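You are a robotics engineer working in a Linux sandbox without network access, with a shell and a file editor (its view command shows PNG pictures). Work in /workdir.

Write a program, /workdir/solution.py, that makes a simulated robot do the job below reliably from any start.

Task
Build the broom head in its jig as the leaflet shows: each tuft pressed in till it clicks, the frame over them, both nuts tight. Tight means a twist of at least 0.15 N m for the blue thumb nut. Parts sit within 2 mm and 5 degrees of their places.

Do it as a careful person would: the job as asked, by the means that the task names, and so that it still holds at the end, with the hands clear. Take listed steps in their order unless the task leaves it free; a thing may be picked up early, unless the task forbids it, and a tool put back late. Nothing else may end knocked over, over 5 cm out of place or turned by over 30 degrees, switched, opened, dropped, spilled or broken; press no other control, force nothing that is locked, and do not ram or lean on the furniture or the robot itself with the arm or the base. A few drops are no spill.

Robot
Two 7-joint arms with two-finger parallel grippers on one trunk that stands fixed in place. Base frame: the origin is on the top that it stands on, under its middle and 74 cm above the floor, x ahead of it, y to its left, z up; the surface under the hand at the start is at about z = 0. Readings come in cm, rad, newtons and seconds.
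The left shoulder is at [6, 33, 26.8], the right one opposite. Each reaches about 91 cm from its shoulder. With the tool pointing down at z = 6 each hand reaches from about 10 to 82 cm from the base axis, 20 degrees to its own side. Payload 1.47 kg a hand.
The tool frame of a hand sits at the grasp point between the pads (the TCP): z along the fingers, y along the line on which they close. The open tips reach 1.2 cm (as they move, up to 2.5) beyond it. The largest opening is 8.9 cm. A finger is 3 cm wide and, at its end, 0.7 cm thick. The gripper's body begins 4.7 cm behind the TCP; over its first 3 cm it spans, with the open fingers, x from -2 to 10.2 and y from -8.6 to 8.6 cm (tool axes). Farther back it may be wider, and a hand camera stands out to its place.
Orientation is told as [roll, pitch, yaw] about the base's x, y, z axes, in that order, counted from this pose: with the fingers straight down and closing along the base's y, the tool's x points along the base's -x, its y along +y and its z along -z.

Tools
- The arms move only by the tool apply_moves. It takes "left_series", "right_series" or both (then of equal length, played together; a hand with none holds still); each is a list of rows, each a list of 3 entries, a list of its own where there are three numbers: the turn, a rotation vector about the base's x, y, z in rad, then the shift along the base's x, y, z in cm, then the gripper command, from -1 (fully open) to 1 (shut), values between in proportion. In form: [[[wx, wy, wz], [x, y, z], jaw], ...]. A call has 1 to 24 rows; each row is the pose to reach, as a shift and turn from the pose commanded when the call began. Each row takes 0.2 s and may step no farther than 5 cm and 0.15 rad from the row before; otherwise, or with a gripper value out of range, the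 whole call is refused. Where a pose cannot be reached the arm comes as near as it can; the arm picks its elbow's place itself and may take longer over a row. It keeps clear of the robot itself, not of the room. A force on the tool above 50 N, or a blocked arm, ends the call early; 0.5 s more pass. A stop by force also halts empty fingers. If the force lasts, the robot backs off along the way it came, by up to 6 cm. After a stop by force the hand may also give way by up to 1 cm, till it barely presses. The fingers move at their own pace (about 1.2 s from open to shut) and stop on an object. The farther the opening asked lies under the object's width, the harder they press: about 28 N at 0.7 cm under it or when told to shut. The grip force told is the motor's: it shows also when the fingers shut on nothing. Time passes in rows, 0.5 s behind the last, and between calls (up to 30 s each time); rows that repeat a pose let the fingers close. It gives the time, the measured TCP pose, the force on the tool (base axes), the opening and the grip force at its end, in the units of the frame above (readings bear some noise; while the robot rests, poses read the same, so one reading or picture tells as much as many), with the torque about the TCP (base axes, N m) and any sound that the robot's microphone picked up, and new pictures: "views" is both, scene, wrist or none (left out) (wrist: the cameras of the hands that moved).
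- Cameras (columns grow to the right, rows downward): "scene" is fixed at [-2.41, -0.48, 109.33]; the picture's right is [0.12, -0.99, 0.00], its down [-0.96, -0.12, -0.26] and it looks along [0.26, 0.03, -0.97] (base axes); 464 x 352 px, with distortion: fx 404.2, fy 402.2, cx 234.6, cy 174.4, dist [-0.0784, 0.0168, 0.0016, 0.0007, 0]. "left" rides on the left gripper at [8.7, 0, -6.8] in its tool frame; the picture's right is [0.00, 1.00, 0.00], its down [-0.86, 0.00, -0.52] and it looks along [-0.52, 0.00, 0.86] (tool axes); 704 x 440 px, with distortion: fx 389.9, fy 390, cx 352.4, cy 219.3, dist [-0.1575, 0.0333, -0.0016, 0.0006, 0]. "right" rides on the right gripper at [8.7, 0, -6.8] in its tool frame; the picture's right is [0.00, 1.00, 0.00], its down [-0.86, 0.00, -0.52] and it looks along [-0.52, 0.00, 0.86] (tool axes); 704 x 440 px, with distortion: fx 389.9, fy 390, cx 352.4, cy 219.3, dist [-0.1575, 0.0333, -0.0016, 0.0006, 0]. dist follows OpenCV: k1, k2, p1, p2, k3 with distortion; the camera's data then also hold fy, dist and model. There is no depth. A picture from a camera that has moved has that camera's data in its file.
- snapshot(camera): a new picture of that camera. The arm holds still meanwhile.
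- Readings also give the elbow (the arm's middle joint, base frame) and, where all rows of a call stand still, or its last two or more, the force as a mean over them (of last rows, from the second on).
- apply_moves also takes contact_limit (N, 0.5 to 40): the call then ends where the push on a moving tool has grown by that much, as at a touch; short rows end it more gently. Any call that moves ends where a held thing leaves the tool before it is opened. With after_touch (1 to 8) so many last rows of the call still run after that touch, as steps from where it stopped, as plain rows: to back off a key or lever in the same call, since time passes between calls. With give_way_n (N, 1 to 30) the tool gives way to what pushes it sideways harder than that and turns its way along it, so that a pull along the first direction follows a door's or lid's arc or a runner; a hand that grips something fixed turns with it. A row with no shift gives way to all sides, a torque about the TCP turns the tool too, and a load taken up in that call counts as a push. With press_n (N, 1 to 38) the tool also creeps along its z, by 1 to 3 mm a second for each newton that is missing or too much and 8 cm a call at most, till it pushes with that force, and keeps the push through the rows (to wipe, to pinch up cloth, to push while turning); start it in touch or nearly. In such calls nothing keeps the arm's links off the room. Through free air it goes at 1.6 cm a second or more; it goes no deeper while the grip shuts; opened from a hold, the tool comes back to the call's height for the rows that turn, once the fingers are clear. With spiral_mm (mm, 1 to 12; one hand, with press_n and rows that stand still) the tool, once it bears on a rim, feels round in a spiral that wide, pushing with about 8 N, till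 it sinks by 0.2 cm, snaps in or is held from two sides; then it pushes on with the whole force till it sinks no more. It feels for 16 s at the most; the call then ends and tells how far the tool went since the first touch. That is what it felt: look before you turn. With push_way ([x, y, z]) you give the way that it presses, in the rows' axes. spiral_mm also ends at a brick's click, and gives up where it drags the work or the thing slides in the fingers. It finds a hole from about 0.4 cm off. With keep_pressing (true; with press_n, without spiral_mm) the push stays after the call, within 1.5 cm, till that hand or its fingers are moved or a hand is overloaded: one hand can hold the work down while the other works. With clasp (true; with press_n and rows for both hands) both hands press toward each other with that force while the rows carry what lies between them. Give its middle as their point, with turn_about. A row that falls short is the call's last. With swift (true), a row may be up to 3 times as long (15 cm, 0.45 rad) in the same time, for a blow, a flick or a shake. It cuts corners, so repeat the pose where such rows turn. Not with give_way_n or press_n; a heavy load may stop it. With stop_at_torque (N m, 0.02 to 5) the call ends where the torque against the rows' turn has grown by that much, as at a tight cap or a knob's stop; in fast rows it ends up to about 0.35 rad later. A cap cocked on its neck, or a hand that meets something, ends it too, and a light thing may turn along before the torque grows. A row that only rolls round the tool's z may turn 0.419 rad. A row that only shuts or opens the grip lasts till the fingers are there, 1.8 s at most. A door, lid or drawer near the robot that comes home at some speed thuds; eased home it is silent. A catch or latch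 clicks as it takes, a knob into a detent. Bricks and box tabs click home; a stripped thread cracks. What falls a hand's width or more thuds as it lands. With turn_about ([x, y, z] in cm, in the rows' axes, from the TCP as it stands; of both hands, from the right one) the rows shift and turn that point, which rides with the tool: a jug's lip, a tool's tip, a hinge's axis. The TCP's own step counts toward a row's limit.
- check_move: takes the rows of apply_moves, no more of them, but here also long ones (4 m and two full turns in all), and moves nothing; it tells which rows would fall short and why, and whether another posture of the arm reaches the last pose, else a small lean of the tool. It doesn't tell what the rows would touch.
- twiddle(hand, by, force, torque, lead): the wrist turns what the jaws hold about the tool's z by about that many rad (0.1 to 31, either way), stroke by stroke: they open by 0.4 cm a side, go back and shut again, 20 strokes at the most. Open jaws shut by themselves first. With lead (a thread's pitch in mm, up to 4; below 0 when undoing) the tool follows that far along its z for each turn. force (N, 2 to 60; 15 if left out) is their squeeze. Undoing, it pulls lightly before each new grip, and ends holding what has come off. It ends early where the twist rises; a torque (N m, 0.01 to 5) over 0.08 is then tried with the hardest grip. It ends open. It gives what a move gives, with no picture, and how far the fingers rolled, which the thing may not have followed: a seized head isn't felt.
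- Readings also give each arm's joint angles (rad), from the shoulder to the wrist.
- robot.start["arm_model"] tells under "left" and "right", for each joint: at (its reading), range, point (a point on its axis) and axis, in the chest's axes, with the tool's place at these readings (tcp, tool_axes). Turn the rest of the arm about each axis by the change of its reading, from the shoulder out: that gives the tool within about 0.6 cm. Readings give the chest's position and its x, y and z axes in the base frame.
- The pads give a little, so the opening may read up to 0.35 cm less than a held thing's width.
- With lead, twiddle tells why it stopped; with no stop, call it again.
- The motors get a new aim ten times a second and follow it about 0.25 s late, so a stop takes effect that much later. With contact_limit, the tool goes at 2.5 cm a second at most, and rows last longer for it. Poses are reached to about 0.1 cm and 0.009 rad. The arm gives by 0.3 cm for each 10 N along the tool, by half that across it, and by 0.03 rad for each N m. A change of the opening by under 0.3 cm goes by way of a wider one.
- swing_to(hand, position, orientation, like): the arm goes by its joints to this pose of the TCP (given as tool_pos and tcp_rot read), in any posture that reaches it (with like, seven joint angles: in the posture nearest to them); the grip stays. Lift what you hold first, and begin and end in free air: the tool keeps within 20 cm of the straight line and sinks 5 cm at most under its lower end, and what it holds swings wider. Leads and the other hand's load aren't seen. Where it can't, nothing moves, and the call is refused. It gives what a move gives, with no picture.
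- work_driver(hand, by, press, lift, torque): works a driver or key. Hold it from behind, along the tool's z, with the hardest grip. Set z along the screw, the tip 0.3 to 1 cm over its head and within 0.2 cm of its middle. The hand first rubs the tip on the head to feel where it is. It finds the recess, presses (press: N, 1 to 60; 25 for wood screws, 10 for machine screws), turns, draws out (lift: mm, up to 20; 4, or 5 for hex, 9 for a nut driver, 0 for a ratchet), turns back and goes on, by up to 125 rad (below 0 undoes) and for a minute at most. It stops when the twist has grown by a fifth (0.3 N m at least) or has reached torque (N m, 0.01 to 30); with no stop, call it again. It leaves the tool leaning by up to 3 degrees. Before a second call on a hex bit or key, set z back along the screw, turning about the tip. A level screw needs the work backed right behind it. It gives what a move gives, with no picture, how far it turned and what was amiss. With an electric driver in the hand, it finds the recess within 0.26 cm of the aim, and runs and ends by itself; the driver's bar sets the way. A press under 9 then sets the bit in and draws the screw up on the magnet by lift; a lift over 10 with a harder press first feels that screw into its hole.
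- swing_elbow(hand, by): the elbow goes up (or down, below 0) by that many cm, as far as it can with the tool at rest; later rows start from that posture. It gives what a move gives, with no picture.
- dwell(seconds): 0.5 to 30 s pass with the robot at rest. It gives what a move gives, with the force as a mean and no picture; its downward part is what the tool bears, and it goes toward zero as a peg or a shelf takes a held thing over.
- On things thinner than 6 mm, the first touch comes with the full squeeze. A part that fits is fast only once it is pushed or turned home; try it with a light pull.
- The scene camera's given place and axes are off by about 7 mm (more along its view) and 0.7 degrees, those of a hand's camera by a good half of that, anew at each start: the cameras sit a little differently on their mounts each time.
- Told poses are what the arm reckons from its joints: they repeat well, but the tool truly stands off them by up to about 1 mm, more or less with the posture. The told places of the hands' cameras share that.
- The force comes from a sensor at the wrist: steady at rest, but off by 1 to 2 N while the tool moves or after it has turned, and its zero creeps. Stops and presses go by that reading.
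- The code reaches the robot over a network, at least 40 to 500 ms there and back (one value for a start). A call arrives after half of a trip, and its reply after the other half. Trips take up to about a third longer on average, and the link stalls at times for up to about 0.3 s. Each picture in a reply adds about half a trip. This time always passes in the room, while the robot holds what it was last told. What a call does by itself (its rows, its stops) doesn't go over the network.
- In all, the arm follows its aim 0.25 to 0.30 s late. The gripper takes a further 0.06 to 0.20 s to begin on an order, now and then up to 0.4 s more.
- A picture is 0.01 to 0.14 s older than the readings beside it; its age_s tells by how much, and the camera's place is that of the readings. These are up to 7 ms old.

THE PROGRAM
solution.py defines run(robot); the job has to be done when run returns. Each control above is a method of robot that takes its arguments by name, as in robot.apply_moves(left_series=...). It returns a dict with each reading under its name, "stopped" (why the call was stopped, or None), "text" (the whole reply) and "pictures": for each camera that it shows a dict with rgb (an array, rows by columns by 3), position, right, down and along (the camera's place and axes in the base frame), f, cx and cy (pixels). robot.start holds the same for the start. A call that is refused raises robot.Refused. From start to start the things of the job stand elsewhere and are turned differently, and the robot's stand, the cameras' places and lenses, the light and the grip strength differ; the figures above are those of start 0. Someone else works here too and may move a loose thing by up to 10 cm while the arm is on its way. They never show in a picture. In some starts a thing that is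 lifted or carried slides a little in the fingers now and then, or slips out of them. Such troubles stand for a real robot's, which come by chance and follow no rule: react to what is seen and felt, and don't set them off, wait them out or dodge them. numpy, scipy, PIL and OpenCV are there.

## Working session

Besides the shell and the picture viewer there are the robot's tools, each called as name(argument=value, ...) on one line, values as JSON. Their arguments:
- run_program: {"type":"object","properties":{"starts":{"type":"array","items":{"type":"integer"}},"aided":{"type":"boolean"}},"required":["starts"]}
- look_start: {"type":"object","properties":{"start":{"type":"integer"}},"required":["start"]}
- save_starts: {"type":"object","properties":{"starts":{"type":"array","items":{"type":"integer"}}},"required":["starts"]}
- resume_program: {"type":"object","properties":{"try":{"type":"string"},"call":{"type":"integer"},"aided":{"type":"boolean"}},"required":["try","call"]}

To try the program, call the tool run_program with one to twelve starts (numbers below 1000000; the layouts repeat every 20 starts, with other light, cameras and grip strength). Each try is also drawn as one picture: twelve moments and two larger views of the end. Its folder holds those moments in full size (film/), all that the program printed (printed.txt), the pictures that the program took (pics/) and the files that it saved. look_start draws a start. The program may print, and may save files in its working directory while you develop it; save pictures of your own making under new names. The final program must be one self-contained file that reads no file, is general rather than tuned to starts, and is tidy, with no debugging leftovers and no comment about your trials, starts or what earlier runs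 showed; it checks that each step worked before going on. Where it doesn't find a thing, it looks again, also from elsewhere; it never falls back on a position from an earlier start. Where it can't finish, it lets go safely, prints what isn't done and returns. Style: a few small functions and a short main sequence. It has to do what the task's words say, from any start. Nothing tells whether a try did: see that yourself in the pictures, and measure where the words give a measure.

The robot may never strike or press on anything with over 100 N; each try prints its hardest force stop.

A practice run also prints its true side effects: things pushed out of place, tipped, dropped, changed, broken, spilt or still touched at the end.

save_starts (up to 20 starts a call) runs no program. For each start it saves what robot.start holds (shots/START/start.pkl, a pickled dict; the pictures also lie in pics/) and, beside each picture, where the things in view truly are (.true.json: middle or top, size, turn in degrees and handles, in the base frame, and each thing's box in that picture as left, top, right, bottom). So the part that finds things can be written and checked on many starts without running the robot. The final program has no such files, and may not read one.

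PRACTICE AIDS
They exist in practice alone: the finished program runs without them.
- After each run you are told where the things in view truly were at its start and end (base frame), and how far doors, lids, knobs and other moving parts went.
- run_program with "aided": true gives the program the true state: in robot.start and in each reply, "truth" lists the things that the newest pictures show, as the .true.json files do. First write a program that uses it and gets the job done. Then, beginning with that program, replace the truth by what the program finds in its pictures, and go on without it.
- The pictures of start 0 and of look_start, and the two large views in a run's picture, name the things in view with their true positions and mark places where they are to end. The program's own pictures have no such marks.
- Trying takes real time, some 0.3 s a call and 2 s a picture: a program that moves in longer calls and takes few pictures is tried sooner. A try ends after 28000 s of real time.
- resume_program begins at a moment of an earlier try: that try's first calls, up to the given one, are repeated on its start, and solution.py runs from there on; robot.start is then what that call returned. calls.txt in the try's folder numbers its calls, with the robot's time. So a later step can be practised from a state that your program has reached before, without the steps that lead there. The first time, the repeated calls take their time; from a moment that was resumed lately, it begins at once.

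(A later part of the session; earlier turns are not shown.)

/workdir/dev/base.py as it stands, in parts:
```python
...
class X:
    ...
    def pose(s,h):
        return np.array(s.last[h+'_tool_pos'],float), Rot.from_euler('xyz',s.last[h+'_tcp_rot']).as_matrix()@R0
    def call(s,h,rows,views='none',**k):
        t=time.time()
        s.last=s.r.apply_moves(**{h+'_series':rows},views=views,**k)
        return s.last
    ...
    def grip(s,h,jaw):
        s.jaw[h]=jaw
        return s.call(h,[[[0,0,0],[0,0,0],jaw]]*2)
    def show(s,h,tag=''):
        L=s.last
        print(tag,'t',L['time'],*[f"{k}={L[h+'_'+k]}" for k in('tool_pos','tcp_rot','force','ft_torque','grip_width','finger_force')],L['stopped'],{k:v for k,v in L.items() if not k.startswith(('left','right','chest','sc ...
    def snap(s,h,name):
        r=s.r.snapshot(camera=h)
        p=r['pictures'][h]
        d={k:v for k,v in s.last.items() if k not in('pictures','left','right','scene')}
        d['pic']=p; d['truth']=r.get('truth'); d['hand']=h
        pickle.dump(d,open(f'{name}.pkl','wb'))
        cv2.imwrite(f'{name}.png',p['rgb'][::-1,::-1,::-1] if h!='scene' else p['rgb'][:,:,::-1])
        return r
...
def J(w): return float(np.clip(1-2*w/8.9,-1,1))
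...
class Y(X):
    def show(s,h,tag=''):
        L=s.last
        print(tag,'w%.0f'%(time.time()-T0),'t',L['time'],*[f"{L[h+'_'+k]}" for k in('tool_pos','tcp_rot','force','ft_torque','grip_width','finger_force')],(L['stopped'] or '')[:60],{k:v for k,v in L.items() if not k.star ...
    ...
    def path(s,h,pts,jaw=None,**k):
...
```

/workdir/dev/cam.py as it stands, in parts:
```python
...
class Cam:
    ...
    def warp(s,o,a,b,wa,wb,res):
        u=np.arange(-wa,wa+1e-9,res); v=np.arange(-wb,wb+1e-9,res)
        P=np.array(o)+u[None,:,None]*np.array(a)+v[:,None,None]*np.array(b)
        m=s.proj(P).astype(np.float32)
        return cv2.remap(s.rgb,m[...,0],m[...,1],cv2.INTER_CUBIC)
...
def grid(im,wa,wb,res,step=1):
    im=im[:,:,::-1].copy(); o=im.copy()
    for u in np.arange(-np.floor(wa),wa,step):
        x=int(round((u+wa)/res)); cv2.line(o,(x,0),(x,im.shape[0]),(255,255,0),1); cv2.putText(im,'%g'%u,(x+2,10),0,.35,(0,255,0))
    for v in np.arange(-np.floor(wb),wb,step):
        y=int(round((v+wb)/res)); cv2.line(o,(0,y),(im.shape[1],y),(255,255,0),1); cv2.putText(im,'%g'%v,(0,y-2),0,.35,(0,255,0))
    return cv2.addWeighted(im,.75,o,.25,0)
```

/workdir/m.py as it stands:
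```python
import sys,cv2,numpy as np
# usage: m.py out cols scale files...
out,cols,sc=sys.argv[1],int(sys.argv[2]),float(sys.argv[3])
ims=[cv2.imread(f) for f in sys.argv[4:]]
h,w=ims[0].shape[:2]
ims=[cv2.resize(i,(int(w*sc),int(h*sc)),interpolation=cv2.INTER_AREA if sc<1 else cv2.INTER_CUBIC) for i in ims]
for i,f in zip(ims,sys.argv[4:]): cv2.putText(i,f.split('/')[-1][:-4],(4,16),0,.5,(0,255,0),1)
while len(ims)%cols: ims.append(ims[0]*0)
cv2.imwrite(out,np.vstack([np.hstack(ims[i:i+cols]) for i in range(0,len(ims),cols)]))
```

run_program(starts=[1], aided=true)

```text
start 1: the program ran to its end; ended at 39 s after 24 calls; force stops 0; side effects: none; picture: runs/009_start1/film.png
truly, at the start (base frame, cm): white clamp frame middle [30.0, 5.0, 3.4], turned -90.0 degrees; black bristle tuft middle [33.8, 37.9, 5.2], turned 23.0 degrees; black bristle tuft middle [21.7, 24.8, 4.3], turned 124.0 degrees; black bristle tuft middle [43.5, 48.2, 4.3], turned 126.0 degrees; black bristle tuft middle [21.7, 40.7, 4.3], turned -100.0 degrees; yellow bristle tuft middle [52.2, -18.9, 4.3], turned -137.0 degrees; yellow bristle tuft middle [29.1, -39.1, 4.3], turned -105.0 degrees; yellow bristle tuft middle [52.7, -27.8, 4.3], turned 55.0 degrees; yellow bristle tuft middle [43.9, -26.5, 5.2], turned -81.0 degrees; blue thumb nut middle [43.3, 28.1, 1.9], turned 134.0 degrees; blue thumb nut middle [21.7, -1.4, 1.0], turned -158.0 degrees; red broom block middle [39.5, 5.0, 6.7], turned -90.0 degrees; yellow tuft board middle [37.5, -25.5, 1.0], turned -90.0 degrees; broom jig middle [35.5, 5.0, 3.4], turned -90.0 degrees; broom head leaflet middle [62.6, 10.3, 13.3], turned -96.0 degrees; black tuft board middle [37.5, 35.5, 1.0], turned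 -90.0 degrees
truly, at the end (base frame, cm): black bristle tuft middle [33.8, 37.9, 5.2], turned 23.0 degrees; black bristle tuft middle [43.5, 48.2, 4.3], turned 126.0 degrees; black bristle tuft middle [21.7, 40.7, 4.3], turned -100.0 degrees; yellow bristle tuft middle [52.2, -18.9, 4.3], turned -137.0 degrees; black tuft board middle [37.5, 35.5, 1.0], turned -90.0 degrees; orange t-shirt middle [41.1, 67.9, 3.5], its own corners (two of the hem, then the upper outer ends) [[38.3, 64.5, 0.6], [39.4, 70.3, 0.5], [37.9, 76.5, 0.5], [44.8, 63.1, 0.5]], the middle of its top edge [42.7, 73.5, 2.6], 20% lying open; blue washing tub middle [40.0, 68.0, 3.5], turned -90.0 degrees; dish cloth middle [11.6, 69.4, 0.0], its own corners [[-1.1, 82.4, 0.1], [-1.6, 57.5, 0.1], [23.7, 56.8, 0.1], [24.1, 81.7, 0.1]], 100% lying open
 w15 t 13.0 [35.02, 3.73, 32.93] [0.0, -1.021, -1.571] [-0.6, 0.6, -1.3] [-0.22, -0.04, 0.09] 8.88 0.0  
 w16 t 14.1 [35.02, -12.0, 24.99] [0.003, 0.0, -1.569] [0.3, -0.2, -0.4] [0.04, 0.05, 0.01] 8.88 0.0  
 w21 t 16.5 [35.02, -12.0, 24.99] [0.003, 0.0, -1.569] [0.4, 0.0, -0.1] [0.01, 0.06, 0.01] 5.0 0.2  
 w26 t 18.6 [35.02, -12.0, 24.98] [0.003, 0.0, -1.569] [0.4, 0.0, 0.0] [0.02, 0.06, 0.0] 3.19 0.1  
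 w31 t 21.0 [35.02, -12.0, 24.98] [0.003, 0.0, -1.569] [0.5, 0.0, 0.2] [0.01, 0.06, 0.01] 0.0 17.5  
 w39 t 24.6 [35.0, -12.01, 25.03] [0.0, -0.002, 0.003] [-0.1, 0.6, 0.1] [-0.08, 0.0, -0.01] 3.19 0.0  
[]
 w59 t 36.3 [24.99, -12.0, 30.07] [0.042, -1.487, -0.043] [-0.3, 0.0, 0.1] [-0.02, 0.04, 0.0] 3.19 0.0  
 w62 t 38.4 [15.0, -8.04, 44.91] [0.017, -1.478, -0.017] [0.1, 0.3, -0.1] [-0.02, -0.01, -0.05] 3.19 0.0
```

```bash
cd /workdir; cat > t1.py <<'E'
import sys; sys.path.insert(0,'dev')
from cam import *
L=lambda n:Cam(pickle.load(open(f'runs/009_start1/{n}.pkl','rb'))['pic'])
ims=[]
for n in('g8.9','g5','g3.2','gs'):
    ims.append(grid(np.clip(255*(L(n).warp([35,-12,31],[1,0,0],[0,0,-1],11.5,9.5,.033)/255.)**.7,0,255).astype('u1'),11.5,9.5,.033))
cv2.imwrite('v/a.png',np.vstack([np.hstack(ims[:2]),np.hstack(ims[2:])]))
E
python3 t1.py; cd runs/009_start1; python3 ../../m.py ../../v/b.png 3 .7 tub.png sh0.png sh1.png
```

```text
(no output)
```

View /workdir/v/a.png

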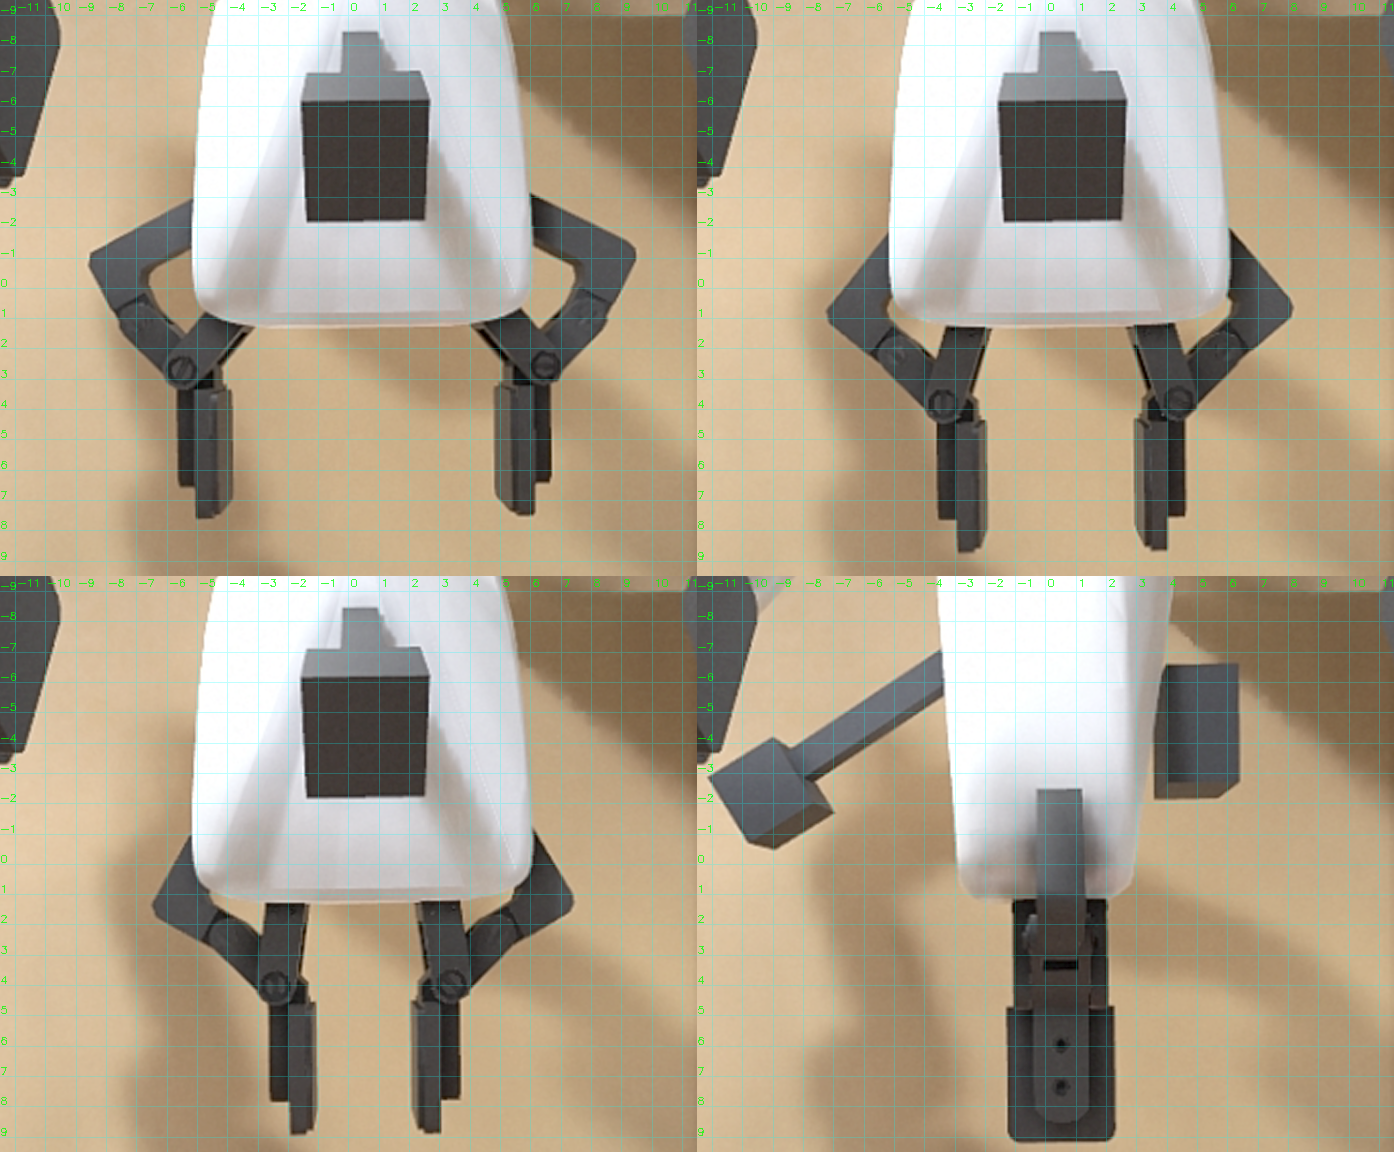

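View /workdir/v/b.png

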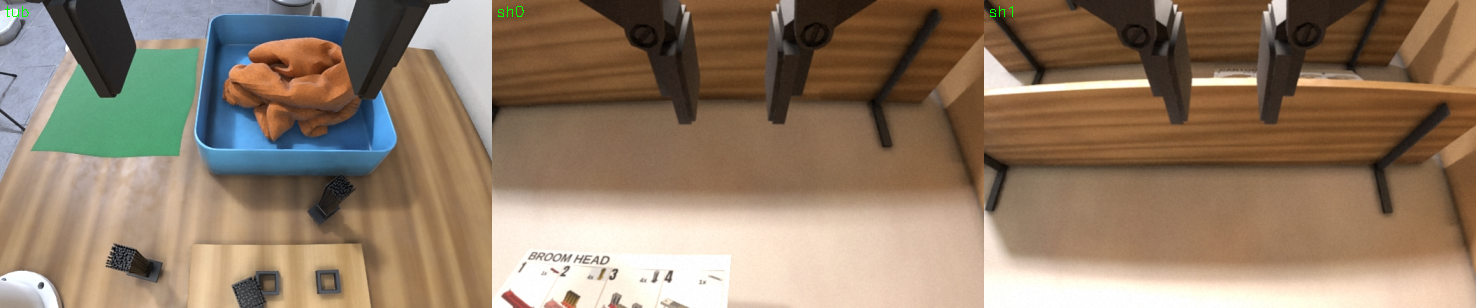

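```bash
cd /workdir; cat > dev/e4.py <<'E'
def run(robot):
    x=Y(robot); B=[39.5,5]; h='right'
    def tr(): print('    ',[(t['name'][:5],t['centre'],t['yaw'],t['tilt']) for t in x.last.get('truth',[]) if 'frame' in t['name'] or ('nut' in t['name'] and t['centre'][2]>3)])
    x.path(h,[[30,5,22,-90],[30,5,10,-90]],jaw=J(6.2))
    x.path('left',[[22,22,22,0,-50]])
    x.path(h,[[30,5,5.4,-90]])
    x.grip(h,1)
    x.path(h,[[30,5,20,-90],[39.5,5,20,-90]]); x.path(h,[[39.5,5,18.8,-90]])
    x.path(h,[[39.5,5,11.3,-90]],contact_limit=12)
    x.call(h,[[[0,0,0],[0,0,0],1]]*8,press_n=10); x.show(h,'press')
    x.grip(h,J(6)); x.show(h,'open')
    x.path(h,[[39.5,5,22,-90],[42.5,-37.7,22,-81],[42.5,-37.7,8,-81]],jaw=J(4.5))
    x.path(h,[[42.5,-37.7,3.5,-81]])
    x.grip(h,1); x.show(h,'grip')
    x.path(h,[[42.5,-37.7,20,-81],[39.5,-9.2,20,-45]])
    x.path(h,[[39.5,-9.2,15.1,-45]]); x.show(h,'over'); x.snap('left','n1'); x.snap(h,'n0')
    x.call(h,[[[0,0,0],[0,0,0],1]]*10,press_n=4); x.show(h,'press'); tr()
    for i in range(2):
        x.last=robot.twiddle(hand=h,by=1.57,force=15,torque=.25,lead=1.25); x.show(h,'tw'); tr()
        x.jaw[h]=J(3.3)
        x.path(h,[[39.5,-9.2,13.3,-45]]); x.show(h,'back')
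    for i in range(32):
        x.call(h,[[[0,0,0],[0,0,0],1]]+[[[0,0,-k*np.pi/8],[0,0,-.008*k],1] for k in range(1,5)],stop_at_torque=.12); x.show(h,'turn%d'%i); tr()
        if x.last['stopped']: break
        d=np.array([39.5,-9.2,13.3-i*.03])-x.pose(h)[0]; a=-np.pi/4-x.last[h+'_tcp_rot'][2]
        x.call(h,[[[0,0,0],[0,0,0],J(3.3)]]+[[[0,0,a*k/4],list(d*k/4),J(3.3)] for k in range(1,5)],swift=True)
    for i in range(25):
        x.call(h,[[[0,0,-.03],[0,0,0],1]]); x.show(h,'more'); tr()
        if x.last[h+'_tcp_rot'][2]<-2.5 or 'heard' in x.last: break
    x.snap('left','n2')
E
cat dev/base.py dev/e4.py > solution.py
```

```text
(no output)
```

resume_program(try="runs/005_start16", call=75, aided=true)

```text
start 16: the program ran to its end; ended at 343 s after 94 calls; force stops 0; side effects: broom nut is still touched; picture: runs/010_start16/film.png
truly, at the start (base frame, cm): white clamp frame middle [30.0, 5.0, 3.4], turned -90.0 degrees; black bristle tuft middle [20.6, 23.2, 4.3], turned 53.0 degrees; black bristle tuft middle [45.3, 24.9, 4.3], turned -113.0 degrees; black bristle tuft middle [22.3, 40.2, 4.3], turned 40.0 degrees; black bristle tuft middle [39.9, 46.3, 4.3], turned 111.0 degrees; yellow bristle tuft middle [22.3, -22.0, 4.3], turned -77.0 degrees; yellow bristle tuft middle [32.9, -19.9, 5.2], turned 9.0 degrees; yellow bristle tuft middle [51.3, -24.5, 4.3], turned -145.0 degrees; yellow bristle tuft middle [41.5, -15.3, 4.3], turned -47.0 degrees; blue thumb nut middle [21.6, 29.3, 1.0], turned -45.0 degrees; blue thumb nut middle [42.5, -37.7, 1.0], turned 9.0 degrees; red broom block middle [39.5, 5.0, 6.7], turned -90.0 degrees; broom jig middle [35.5, 5.0, 3.4], turned -90.0 degrees; broom head leaflet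 middle [61.0, 2.1, 13.3], turned -89.0 degrees; black tuft board middle [37.5, 35.5, 1.0], turned -90.0 degrees; yellow tuft board middle [37.5, -25.5, 1.0], turned -90.0 degrees
truly, at the end (base frame, cm): white clamp frame middle [39.6, 5.1, 8.9], turned -90.0 degrees; black bristle tuft middle [39.5, 14.1, 11.2], turned 90.0 degrees; black bristle tuft middle [39.5, 11.5, 11.2], turned -90.0 degrees; black bristle tuft middle [39.5, -1.5, 11.2], turned 90.0 degrees; black bristle tuft middle [39.5, -4.1, 11.2], turned 90.0 degrees; yellow bristle tuft middle [39.5, 1.1, 11.2], turned -90.0 degrees; yellow bristle tuft middle [39.5, 3.7, 11.2], turned -90.0 degrees; yellow bristle tuft middle [39.5, 6.3, 11.2], turned -90.0 degrees; yellow bristle tuft middle [39.5, 8.9, 11.2], turned -91.0 degrees; blue thumb nut middle [39.4, -9.2, 10.5], turned -86.0 degrees; red broom block middle [39.5, 5.0, 6.7], turned -90.0 degrees; broom jig middle [35.5, 5.0, 3.4], turned -90.0 degrees; yellow tuft board middle [37.5, -25.5, 1.0], turned -90.0 degrees; broom head leaflet middle [61.0, 2.1, 13.3], turned -89.0 degrees; black tuft board middle [37.5, 35.5, 1.0], turned -90.0 degrees
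.05, -0.05, 0.46] 2.44 21.1  
     [('white', [39.6, 5.1, 8.9], -90.0, 0), ('blue ', [39.4, -9.2, 10.5], -83.0, 0)]
more w400 t 332.9 [39.47, -9.23, 12.57] [-0.002, 0.002, -1.496] [-2.8, -1.9, 0.4] [0.02, -0.03, 0.46] 2.44 21.0  
     [('white', [39.6, 5.1, 8.9], -90.0, 0), ('blue ', [39.4, -9.2, 10.5], -84.0, 0)]
more w403 t 333.8 [39.44, -9.23, 12.57] [0.003, 0.004, -1.529] [-1.3, -1.1, -0.4] [0.04, 0.05, 0.39] 2.44 21.1  
     [('white', [39.6, 5.1, 8.9], -90.0, 0), ('blue ', [39.4, -9.2, 10.5], -84.0, 0)]
more w405 t 334.7 [39.46, -9.22, 12.57] [0.002, 0.002, -1.559] [-1.0, -0.9, -0.7] [0.01, -0.01, 0.42] 2.48 20.7  
     [('white', [39.6, 5.1, 8.9], -90.0, 0), ('blue ', [39.5, -9.2, 10.5], -85.0, 0)]
more w407 t 335.6 [39.49, -9.2, 12.57] [0.002, 0.0, -1.587] [-2.4, -1.0, -0.3] [0.03, -0.03, 0.37] 2.48 20.7  
     [('white', [39.6, 5.1, 8.9], -90.0, 0), ('blue ', [39.5, -9.2, 10.5], -85.0, 0)]
more w409 t 336.5 [39.5, -9.19, 12.57] [0.0, 0.0, -1.623] [-1.2, -0.5, -0.9] [0.03, -0.03, 0.32] 2.52 20.8  
     [('white', [39.6, 5.1, 8.9], -90.0, 0), ('blue ', [39.5, -9.2, 10.5], -85.0, 0)]
more w411 t 337.4 [39.44, -9.16, 12.59] [0.003, 0.002, -1.655] [-1.7, -0.3, -0.6] [0.05, -0.06, 0.31] 2.52 20.9  
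     [('white', [39.6, 5.1, 8.9], -90.0, 0), ('blue ', [39.5, -9.2, 10.5], -85.0, 0)]
more w414 t 338.3 [39.48, -9.22, 12.58] [0.002, 0.002, -1.681] [-1.5, 0.8, -1.0] [0.08, 0.01, 0.33] 2.55 21.3  
     [('white', [39.6, 5.1, 8.9], -90.0, 0), ('blue ', [39.5, -9.2, 10.5], -85.0, 0)]
more w417 t 339.2 [39.48, -9.25, 12.58] [0.002, 0.002, -1.707] [-1.0, -0.9, -1.0] [0.08, -0.04, 0.28] 2.55 20.7  
     [('white', [39.6, 5.1, 8.9], -90.0, 0), ('blue ', [39.5, -9.2, 10.5], -85.0, 0)]
more w421 t 340.2 [39.49, -9.22, 12.58] [0.0, 0.0, -1.738] [-1.3, -0.5, -0.9] [0.05, -0.05, 0.31] 2.55 21.1  
     [('white', [39.6, 5.1, 8.9], -90.0, 0), ('blue ', [39.5, -9.2, 10.5], -85.0, 0)]
more w424 t 341.0 [39.46, -9.2, 12.58] [0.004, 0.003, -1.771] [-1.4, -0.1, -0.9] [0.05, -0.08, 0.27] 2.55 21.2  
     [('white', [39.6, 5.1, 8.9], -90.0, 0), ('blue ', [39.5, -9.2, 10.5], -86.0, 0)]
more w426 t 341.9 [39.46, -9.19, 12.58] [0.003, 0.002, -1.803] [-0.9, -0.2, -0.7] [0.07, -0.06, 0.27] 2.59 20.8  
     [('white', [39.6, 5.1, 8.9], -90.0, 0), ('blue ', [39.4, -9.2, 10.5], -86.0, 0)]
more w429 t 342.9 [39.46, -9.18, 12.58] [0.002, 0.002, -1.832] [-0.7, -0.3, -1.1] [0.08, -0.05, 0.23] 2.59 21.0  
     [('white', [39.6, 5.1, 8.9], -90.0, 0), ('blue ', [39.4, -9.2, 10.5], -86.0, 0)]
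```

```bash
cd /workdir; cut -c1-200 runs/010*/printed.txt | head -20
```

```text
press w33 t 180.8 [39.6, 5.16, 10.86] [0.003, 0.0, -1.572] [-2.6, -2.3, 10.3] [-0.01, 0.03, -0.02] 4.59 20.6  {'heard': 'snap, snap, snap'}
open w39 t 182.7 [39.6, 5.16, 10.86] [0.003, 0.002, -1.572] [0.3, -0.2, 0.0] [0.03, 0.04, 0.0] 5.99 0.0  
grip w47 t 189.6 [42.48, -37.72, 3.47] [-0.002, 0.002, -1.41] [0.2, -0.2, 0.2] [0.04, 0.04, 0.0] 2.41 21.1  
over w58 t 195.2 [39.6, -9.04, 15.27] [0.0, -0.004, -0.785] [0.4, 0.4, 0.7] [-0.06, 0.05, -0.01] 2.41 20.8  
press w67 t 198.5 [39.52, -9.06, 14.34] [-0.002, -0.004, -0.787] [-1.3, -1.1, 5.0] [-0.09, 0.1, 0.0] 2.41 21.1  
     [('white', [39.6, 5.1, 8.9], -90.0, 0), ('blue ', [39.6, -9.1, 11.9], 45.0, 0)]
tw w96 t 206.6 [39.59, -9.1, 13.6] [0.002, 0.002, -2.356] [-0.3, -0.2, -0.9] [0.03, -0.04, -0.01] 3.77 0.0  {'fingers rolled': 1.571, 'strokes': 2}
     [('white', [39.7, 5.2, 8.9], -90.0, 0), ('blue ', [39.6, -9.1, 11.3], -45.0, 0)]
back w100 t 209.6 [39.57, -9.23, 13.35] [0.003, -0.005, -0.784] [0.1, 0.3, 1.0] [-0.04, 0.02, -0.01] 3.37 0.0  
tw w122 t 217.3 [39.52, -9.23, 13.31] [0.001, -0.002, -2.358] [-0.3, -0.4, -0.6] [0.05, -0.04, -0.01] 3.77 0.1  {'fingers rolled': 1.571, 'strokes': 2}
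     [('white', [39.6, 5.1, 8.9], -90.0, 0), ('blue ', [39.5, -9.2, 11.2], -136.0, 0)]
back w126 t 220.2 [39.47, -9.19, 13.27] [0.0, 0.005, -0.778] [0.3, 0.2, 0.7] [-0.04, 0.02, -0.01] 3.37 0.0  
turn0 w134 t 222.3 [39.54, -9.22, 13.23] [0.002, 0.005, -2.351] [0.2, -0.6, -1.4] [0.07, -0.03, -0.03] 2.41 20.8  
     [('white', [39.6, 5.1, 8.9], -90.0, 0), ('blue ', [39.5, -9.2, 11.2], 134.0, 0)]
turn1 w146 t 226.6 [39.56, -9.15, 13.3] [0.005, 0.009, -2.362] [1.4, 0.1, -1.3] [0.12, -0.15, 0.01] 2.41 20.4  
     [('white', [39.6, 5.1, 8.9], -90.0, 0), ('blue ', [39.5, -9.2, 11.2], 44.0, 0)]
turn2 w158 t 230.6 [39.51, -9.17, 13.26] [0.005, 0.005, -2.362] [2.4, 0.0, -1.7] [0.15, -0.17, 0.03] 2.41 20.9  
     [('white', [39.6, 5.0, 8.9], -90.0, 0), ('blue ', [39.5, -9.2, 11.2], -46.0, 0)]
turn3 w170 t 234.7 [39.5, -9.2, 13.2] [0.003, 0.005, -2.353] [2.2, 0.5, -1.3] [0.08, -0.18, 0.01] 2.44 21.1  
     [('white', [39.6, 5.0, 8.9], -90.0, 0), ('blue ', [39.5, -9.2, 11.1], -137.0, 0)]
```

```bash
cd /workdir; paste - - < <(tail -n +5 runs/010*/printed.txt | grep -v ^back) | sed -e "s/\[('white.*'blue ',//" | awk 'NR>20 && NR<42' | cut -c1-215; cd runs/010*; python3 ../../m.py ../../v/a.png 2 .8 n0.png n2.png ../004*/c1.png ../004*/c2.png
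```

```text
turn17 w313 t 294.9 [39.52, -9.17, 12.86] [0.007, 0.005, -2.36] [-0.9, -1.0, 1.6] [0.07, -0.03, 0.01] 2.41 20.8  	      [39.5, -9.2, 10.7], 44.0, 0)]
turn18 w321 t 299.2 [39.46, -9.17, 12.75] [0.007, 0.004, -2.358] [-0.5, -0.3, -1.3] [0.06, -0.06, -0.02] 2.44 21.4  	      [39.4, -9.2, 10.6], -47.0, 0)]
turn19 w331 t 303.4 [39.51, -9.25, 12.71] [0.0, 0.002, -2.354] [-1.9, -1.0, -1.3] [0.1, -0.04, -0.02] 2.44 20.4  	      [39.5, -9.2, 10.6], -137.0, 0)]
turn20 w340 t 307.8 [39.51, -9.21, 12.68] [0.004, 0.003, -2.354] [-0.5, -0.5, -1.5] [0.11, -0.07, 0.02] 2.44 20.4  	      [39.5, -9.2, 10.6], 133.0, 0)]
turn21 w349 t 312.0 [39.52, -9.16, 12.62] [0.004, 0.005, -2.361] [-0.5, -0.6, -1.3] [0.08, -0.09, -0.01] 2.44 20.8  	      [39.5, -9.2, 10.6], 43.0, 0)]
turn22 w357 t 316.3 [39.47, -9.25, 12.72] [0.005, 0.005, -2.353] [-1.0, -0.3, -1.3] [0.08, -0.06, -0.03] 2.44 20.9  	      [39.5, -9.2, 10.5], -47.0, 0)]
turn23 w364 t 320.1 [39.53, -9.23, 12.58] [0.004, 0.004, -1.096] [0.7, -0.6, -0.1] [0.03, 0.01, -0.09] 2.41 21.0 stopped in row 4 (right hand): the torque grew by the amount 	      [39.5, -9.2, 10.5], -64.0, 0)]
more w366 t 320.9 [39.48, -9.21, 12.58] [0.002, 0.005, -1.117] [-0.7, -0.5, -0.1] [0.07, 0.03, 0.09] 2.41 21.0  	      [39.5, -9.2, 10.5], -65.0, 0)]
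more w369 t 321.8 [39.48, -9.21, 12.58] [0.002, 0.005, -1.148] [-0.7, -0.5, -0.4] [0.06, -0.04, 0.1] 2.41 21.0  	      [39.5, -9.2, 10.5], -67.0, 0)]
more w372 t 322.8 [39.47, -9.21, 12.58] [0.001, 0.005, -1.176] [-0.4, -0.6, -0.3] [0.05, -0.05, 0.16] 2.41 20.9  	      [39.5, -9.2, 10.5], -68.0, 0)]
more w374 t 323.7 [39.47, -9.21, 12.57] [0.002, 0.005, -1.206] [-0.3, -0.4, -0.1] [-0.01, -0.02, 0.18] 2.41 20.6  	      [39.5, -9.2, 10.5], -70.0, 0)]
more w377 t 324.7 [39.46, -9.21, 12.57] [0.002, 0.005, -1.236] [-0.5, -0.5, -0.3] [-0.02, -0.06, 0.19] 2.41 21.5  	      [39.5, -9.2, 10.5], -72.0, 0)]
more w381 t 325.6 [39.45, -9.21, 12.57] [0.001, 0.005, -1.266] [-0.4, -0.3, -0.6] [0.02, -0.02, 0.21] 2.41 20.7  	      [39.4, -9.2, 10.5], -73.0, 0)]
more w383 t 326.5 [39.45, -9.24, 12.57] [0.002, 0.004, -1.295] [-0.5, -0.5, -0.4] [0.06, -0.03, 0.2] 2.41 21.0  	      [39.4, -9.2, 10.5], -75.0, 0)]
more w386 t 327.4 [39.49, -9.23, 12.57] [0.0, 0.003, -1.323] [-1.0, -1.2, -0.4] [0.06, 0.0, 0.27] 2.41 20.5  	      [39.5, -9.2, 10.5], -76.0, 0)]
more w388 t 328.3 [39.47, -9.23, 12.57] [0.0, 0.003, -1.351] [-0.8, -0.8, -0.3] [0.02, -0.02, 0.31] 2.41 21.0  	      [39.4, -9.2, 10.5], -77.0, 0)]
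more w391 t 329.2 [39.46, -9.23, 12.57] [0.0, 0.004, -1.377] [-0.6, -0.6, -0.4] [0.03, -0.01, 0.31] 2.41 20.4  	      [39.4, -9.2, 10.5], -79.0, 0)]
more w393 t 330.2 [39.48, -9.23, 12.57] [0.002, 0.003, -1.41] [-2.0, -1.5, -0.3] [0.06, 0.01, 0.4] 2.41 20.7  	      [39.5, -9.2, 10.5], -80.0, 0)]
more w395 t 331.1 [39.47, -9.23, 12.57] [0.002, 0.004, -1.435] [-0.9, -0.9, -0.6] [0.06, -0.02, 0.35] 2.41 21.2  	      [39.5, -9.2, 10.5], -81.0, 0)]
more w397 t 332.0 [39.45, -9.23, 12.57] [0.002, 0.004, -1.466] [-1.0, -1.1, -0.5] [0.05, -0.05, 0.46] 2.44 21.1  	      [39.4, -9.2, 10.5], -83.0, 0)]
more w400 t 332.9 [39.47, -9.23, 12.57] [-0.002, 0.002, -1.496] [-2.8, -1.9, 0.4] [0.02, -0.03, 0.46] 2.44 21.0  	      [39.4, -9.2, 10.5], -84.0, 0)]
```

View /workdir/v/a.png

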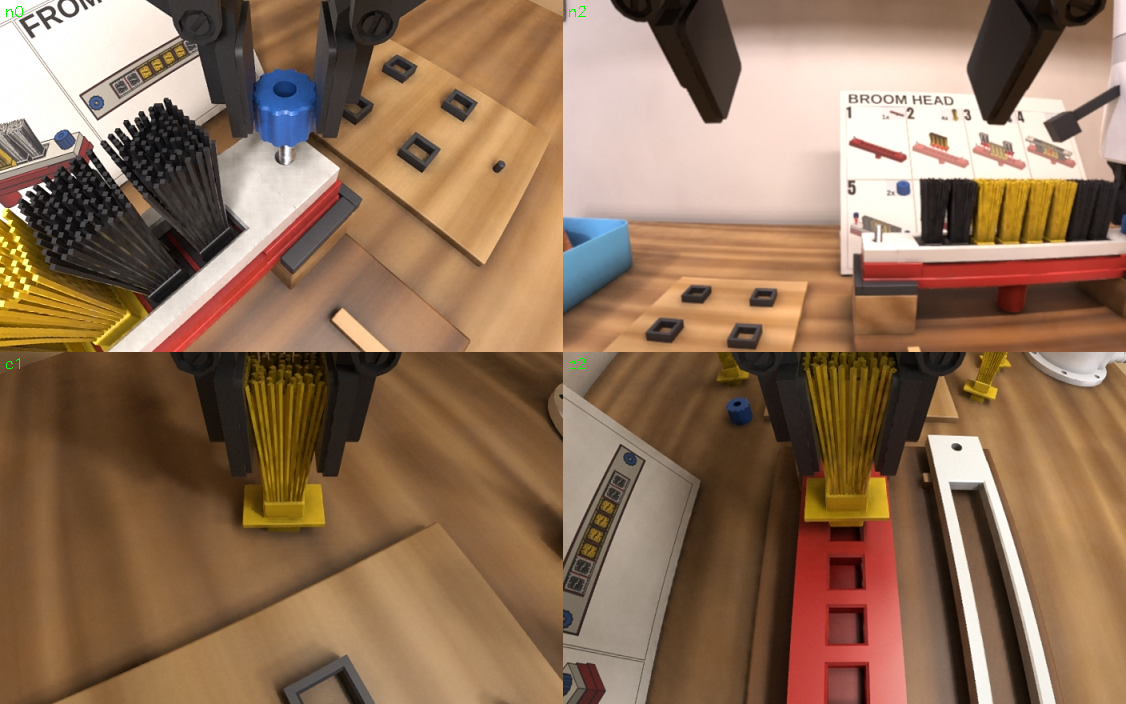

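```bash
cd /workdir; mkdir -p src
cat > src/p1_geometry.py <<'E'
"""Builds the broom head in its jig: eight tufts, the clamp frame and two thumb nuts.

Lengths are in cm, angles in rad. A pose is a 4 x 4 matrix, in the base frame unless told otherwise.
"""
from dataclasses import dataclass
from itertools import product

import cv2
import numpy as np
from scipy import ndimage
from scipy.spatial.transform import Rotation

UP = np.array([0.0, 0.0, 1.0])
FINGERS_DOWN = np.diag([-1.0, 1.0, -1.0, 1.0])
FULL_OPENING = 8.9
TRAVEL_Z = 26.0     # a carried tuft clears the seated ones, and the wrist stays under the shelf


class Trouble(Exception):
    """A step did not work."""


# ---------------------------------------------------------------- geometry

def shift(x=0.0, y=0.0, z=0.0):
    pose = np.eye(4)
    pose[:3, 3] = x, y, z
    return pose


def turn(x=0.0, y=0.0, z=0.0):
    pose = np.eye(4)
    pose[:3, :3] = cv2.Rodrigues(np.array([x, y, z], float))[0]
    return pose


def inverse(pose):
    return np.linalg.inv(pose)


def moved(pose, points):
    return np.asarray(points) @ pose[:3, :3].T + pose[:3, 3]


def nudge(step):
    """The pose made of a shift and a rotation vector."""
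    return shift(*step[:3]) @ turn(*step[3:])


def offset(start, end):
    """The shift and the rotation vector from one pose to another, in base axes."""
    return end[:3, 3] - start[:3, 3], Rotation.from_matrix(end[:3, :3] @ start[:3, :3].T).as_rotvec()


def near(one, other, distance, angle):
    gap, twist = offset(one, other)
    return np.linalg.norm(gap) <= distance and np.linalg.norm(twist) <= angle


def lean(axis):
    """The rotation vector that tips the vertical onto this axis."""
    cross = np.cross(UP, axis)
    sine = np.linalg.norm(cross)
    return cross / max(sine, 1e-9) * np.arctan2(sine, axis[2])


def heading(pose):
    return np.arctan2(-pose[0, 1], pose[1, 1])


def tool_at(x, y, z, yaw):
    return shift(x, y, z) @ turn(z=yaw) @ FINGERS_DOWN


E
cat > src/p3_arm.py <<'E'
# ---------------------------------------------------------------- arms

class Arm:
    """One arm with its gripper and hand camera."""

    def __init__(self, robot, name):
        self.robot, self.name = robot, name
        self.side = 1 if name == "left" else -1
        self.shoulder = np.array(robot.start["arm_model"][name]["point"][0][:2])
        self.opening = FULL_OPENING
        self.mount_error = np.eye(4)
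        self.read(robot.start)
        self.aim = self.pose

    def read(self, reply):
        roll, pitch, yaw = reply[self.name + "_tcp_rot"]
        self.pose = (shift(*reply[self.name + "_tool_pos"])
                     @ turn(z=yaw) @ turn(y=pitch) @ turn(x=roll) @ FINGERS_DOWN)
        self.force = np.array(reply[self.name + "_force"])
        self.twist = reply[self.name + "_ft_torque"][2]
        self.width = reply[self.name + "_grip_width"]
        self.joints = reply[self.name + "_joint angles"]
        self.heard = reply.get("heard") or ""
        self.stopped = reply["stopped"] or ""

    def series(self, poses):
        jaw = 1 - 2 * self.opening / FULL_OPENING
        steps = [offset(self.aim, pose) for pose in poses]
        return {self.name + "_series": [[twist.tolist(), gap.tolist(), jaw] for gap, twist in steps]}

    def play(self, poses, **options):
        """Runs through the poses, one a row. False if the robot stopped early."""
        for first in range(0, len(poses), 24):
            batch = poses[first:first + 24]
            self.read(self.robot.apply_moves(views="none", **self.series(batch), **options))
            self.aim = batch[-1] if near(self.pose, batch[-1], 0.2, 0.02) else self.pose
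            if self.stopped:
                return False
        return True

    def bearing(self, place):
        return np.arctan2(place[1] - self.shoulder[1], place[0] - self.shoulder[0])

    def coordinates(self, pose):
        """Place, lean and wrist roll of a pose; the roll runs from 0 to a full turn between its stops."""
        tip = lean(-pose[:3, 2])
        roll = self.side * (heading(turn(*-tip) @ pose) - self.bearing(pose[:3, 3]))
        return np.array([*pose[:3, 3], *tip[:2], roll % (2 * np.pi)])

    def pose_at(self, q, keep_off):
        out = q[:2] - self.shoulder
        place = self.shoulder + out * max(1, keep_off / np.linalg.norm(out))
        return shift(*place, q[2]) @ turn(*q[3:5]) @ tool_at(0, 0, 0, self.bearing(place) + self.side * q[5])

    def leg(self, start, end):
        """Rows between two sets of coordinates, going round the arm's own foot."""
        keep_off = min(22, *(np.linalg.norm(q[:2] - self.shoulder) for q in (start, end)))
        for count in range(2, 200):
            poses = [self.pose_at(q, keep_off) for q in np.linspace(start, end, count)]
            if all(near(a, b, 4.6, 0.125) for a, b in zip(poses, poses[1:])):
                return poses[1:]
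        raise Trouble("no way leads there")

    def route(self, *goals):
        """Rows that visit the goals, each by way of the travel height."""
        here = self.coordinates(self.aim)
        here[5] += 2 * np.pi * round((self.joints[6] + np.pi - here[5]) / (2 * np.pi))
        poses = []
        for there in map(self.coordinates, goals):
            over_here, over_there = here.copy(), there.copy()
            over_here[2], over_there[2] = max(here[2], TRAVEL_Z), max(there[2], TRAVEL_Z)
            poses += self.leg(here, over_here) + self.leg(over_here, over_there)
            poses += poses[-1:] + self.leg(over_there, there)
            here = there
        return poses

    def reaches(self, *goals):
        poses = self.route(*goals)
        picked = [poses[round(i)] for i in np.linspace(0, len(poses) - 1, min(24, len(poses)))]
        return self.robot.check_move(**self.series(picked))

    def travel(self, goal):
        if not self.play(self.route(goal)) or not near(self.pose, goal, 0.8, 0.05):
            raise Trouble(f"the {self.name} hand did not get there. {self.stopped}")

    def slide(self, goal, step=4.0, **options):
        """Goes straight to the goal. False if the robot stopped early."""
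        gap, twist = offset(self.aim, goal)
        count = int(max(np.linalg.norm(gap) / step, np.linalg.norm(twist) / 0.12)) + 1
        return self.play([shift(*self.aim[:3, 3] + gap * f) @ turn(*twist * f) @ shift(*-self.aim[:3, 3]) @ self.aim
                          for f in np.arange(1, count + 1) / count], **options)

    def grip(self, opening):
        self.opening = opening
        self.play([self.aim])

    def look(self):
        return View(self, self.robot.snapshot(camera=self.name)["pictures"][self.name])


E
cat > dev/e6.py <<'E'
import pickle,time
SURVEY=[(-14,0,28,0),(-4,-6,24,90),(5,0,28,180),(-4,10,28,270),(6,40,30,250),(8,30,30,180),(-4,26,30,90),(-14,30,30,60)]
def run(robot):
    T0=time.time()
    arms=[Arm(robot,n) for n in('left','right')]
    B=[t for t in robot.start['truth'] if 'block' in t['name']][0]['centre']
    out=[]
    def park(a): a.travel(tool_at(24,55 if a.side>0 else max(-52,B[1]-56),30,a.side*2.2))
    for a in arms:
        print(a.joints, np.round(a.coordinates(a.pose),2))
        a.slide(shift(z=30-a.pose[2,3])@a.pose)
    park(arms[1])
    for a in arms:
        for x,y,z,yaw in SURVEY:
            g=tool_at(B[0]+x,B[1]+a.side*y,z,np.radians(yaw)*a.side)
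            try: a.travel(g)
            except Trouble as e: print(e,offset(a.pose,g))
            r=robot.snapshot(camera=a.name)
            out.append(dict(arm=a.name,pose=a.pose,width=a.width,pic=r['pictures'][a.name],truth=r['truth'],joints=a.joints))
        park(a)
    pickle.dump(out,open('views.pkl','wb'))
    with open('reach.txt','w') as f:
      for g in (tool_at(17.5,-30.3,8,-1.5),tool_at(20,-33,8,-1.5),tool_at(23,-33,3,-3),tool_at(10,0,8,-1.5),tool_at(8.6,-18.6,8,-1.5),tool_at(17,36,8,-1.5),tool_at(50,40,8,-1.5)):
        t=time.time(); print(g[:3,3],arms[1].reaches(g),time.time()-t,file=f)
    print(time.time()-T0)
E
cat src/p1* src/p3* dev/e6.py > solution.py
```

```text
(no output)
```

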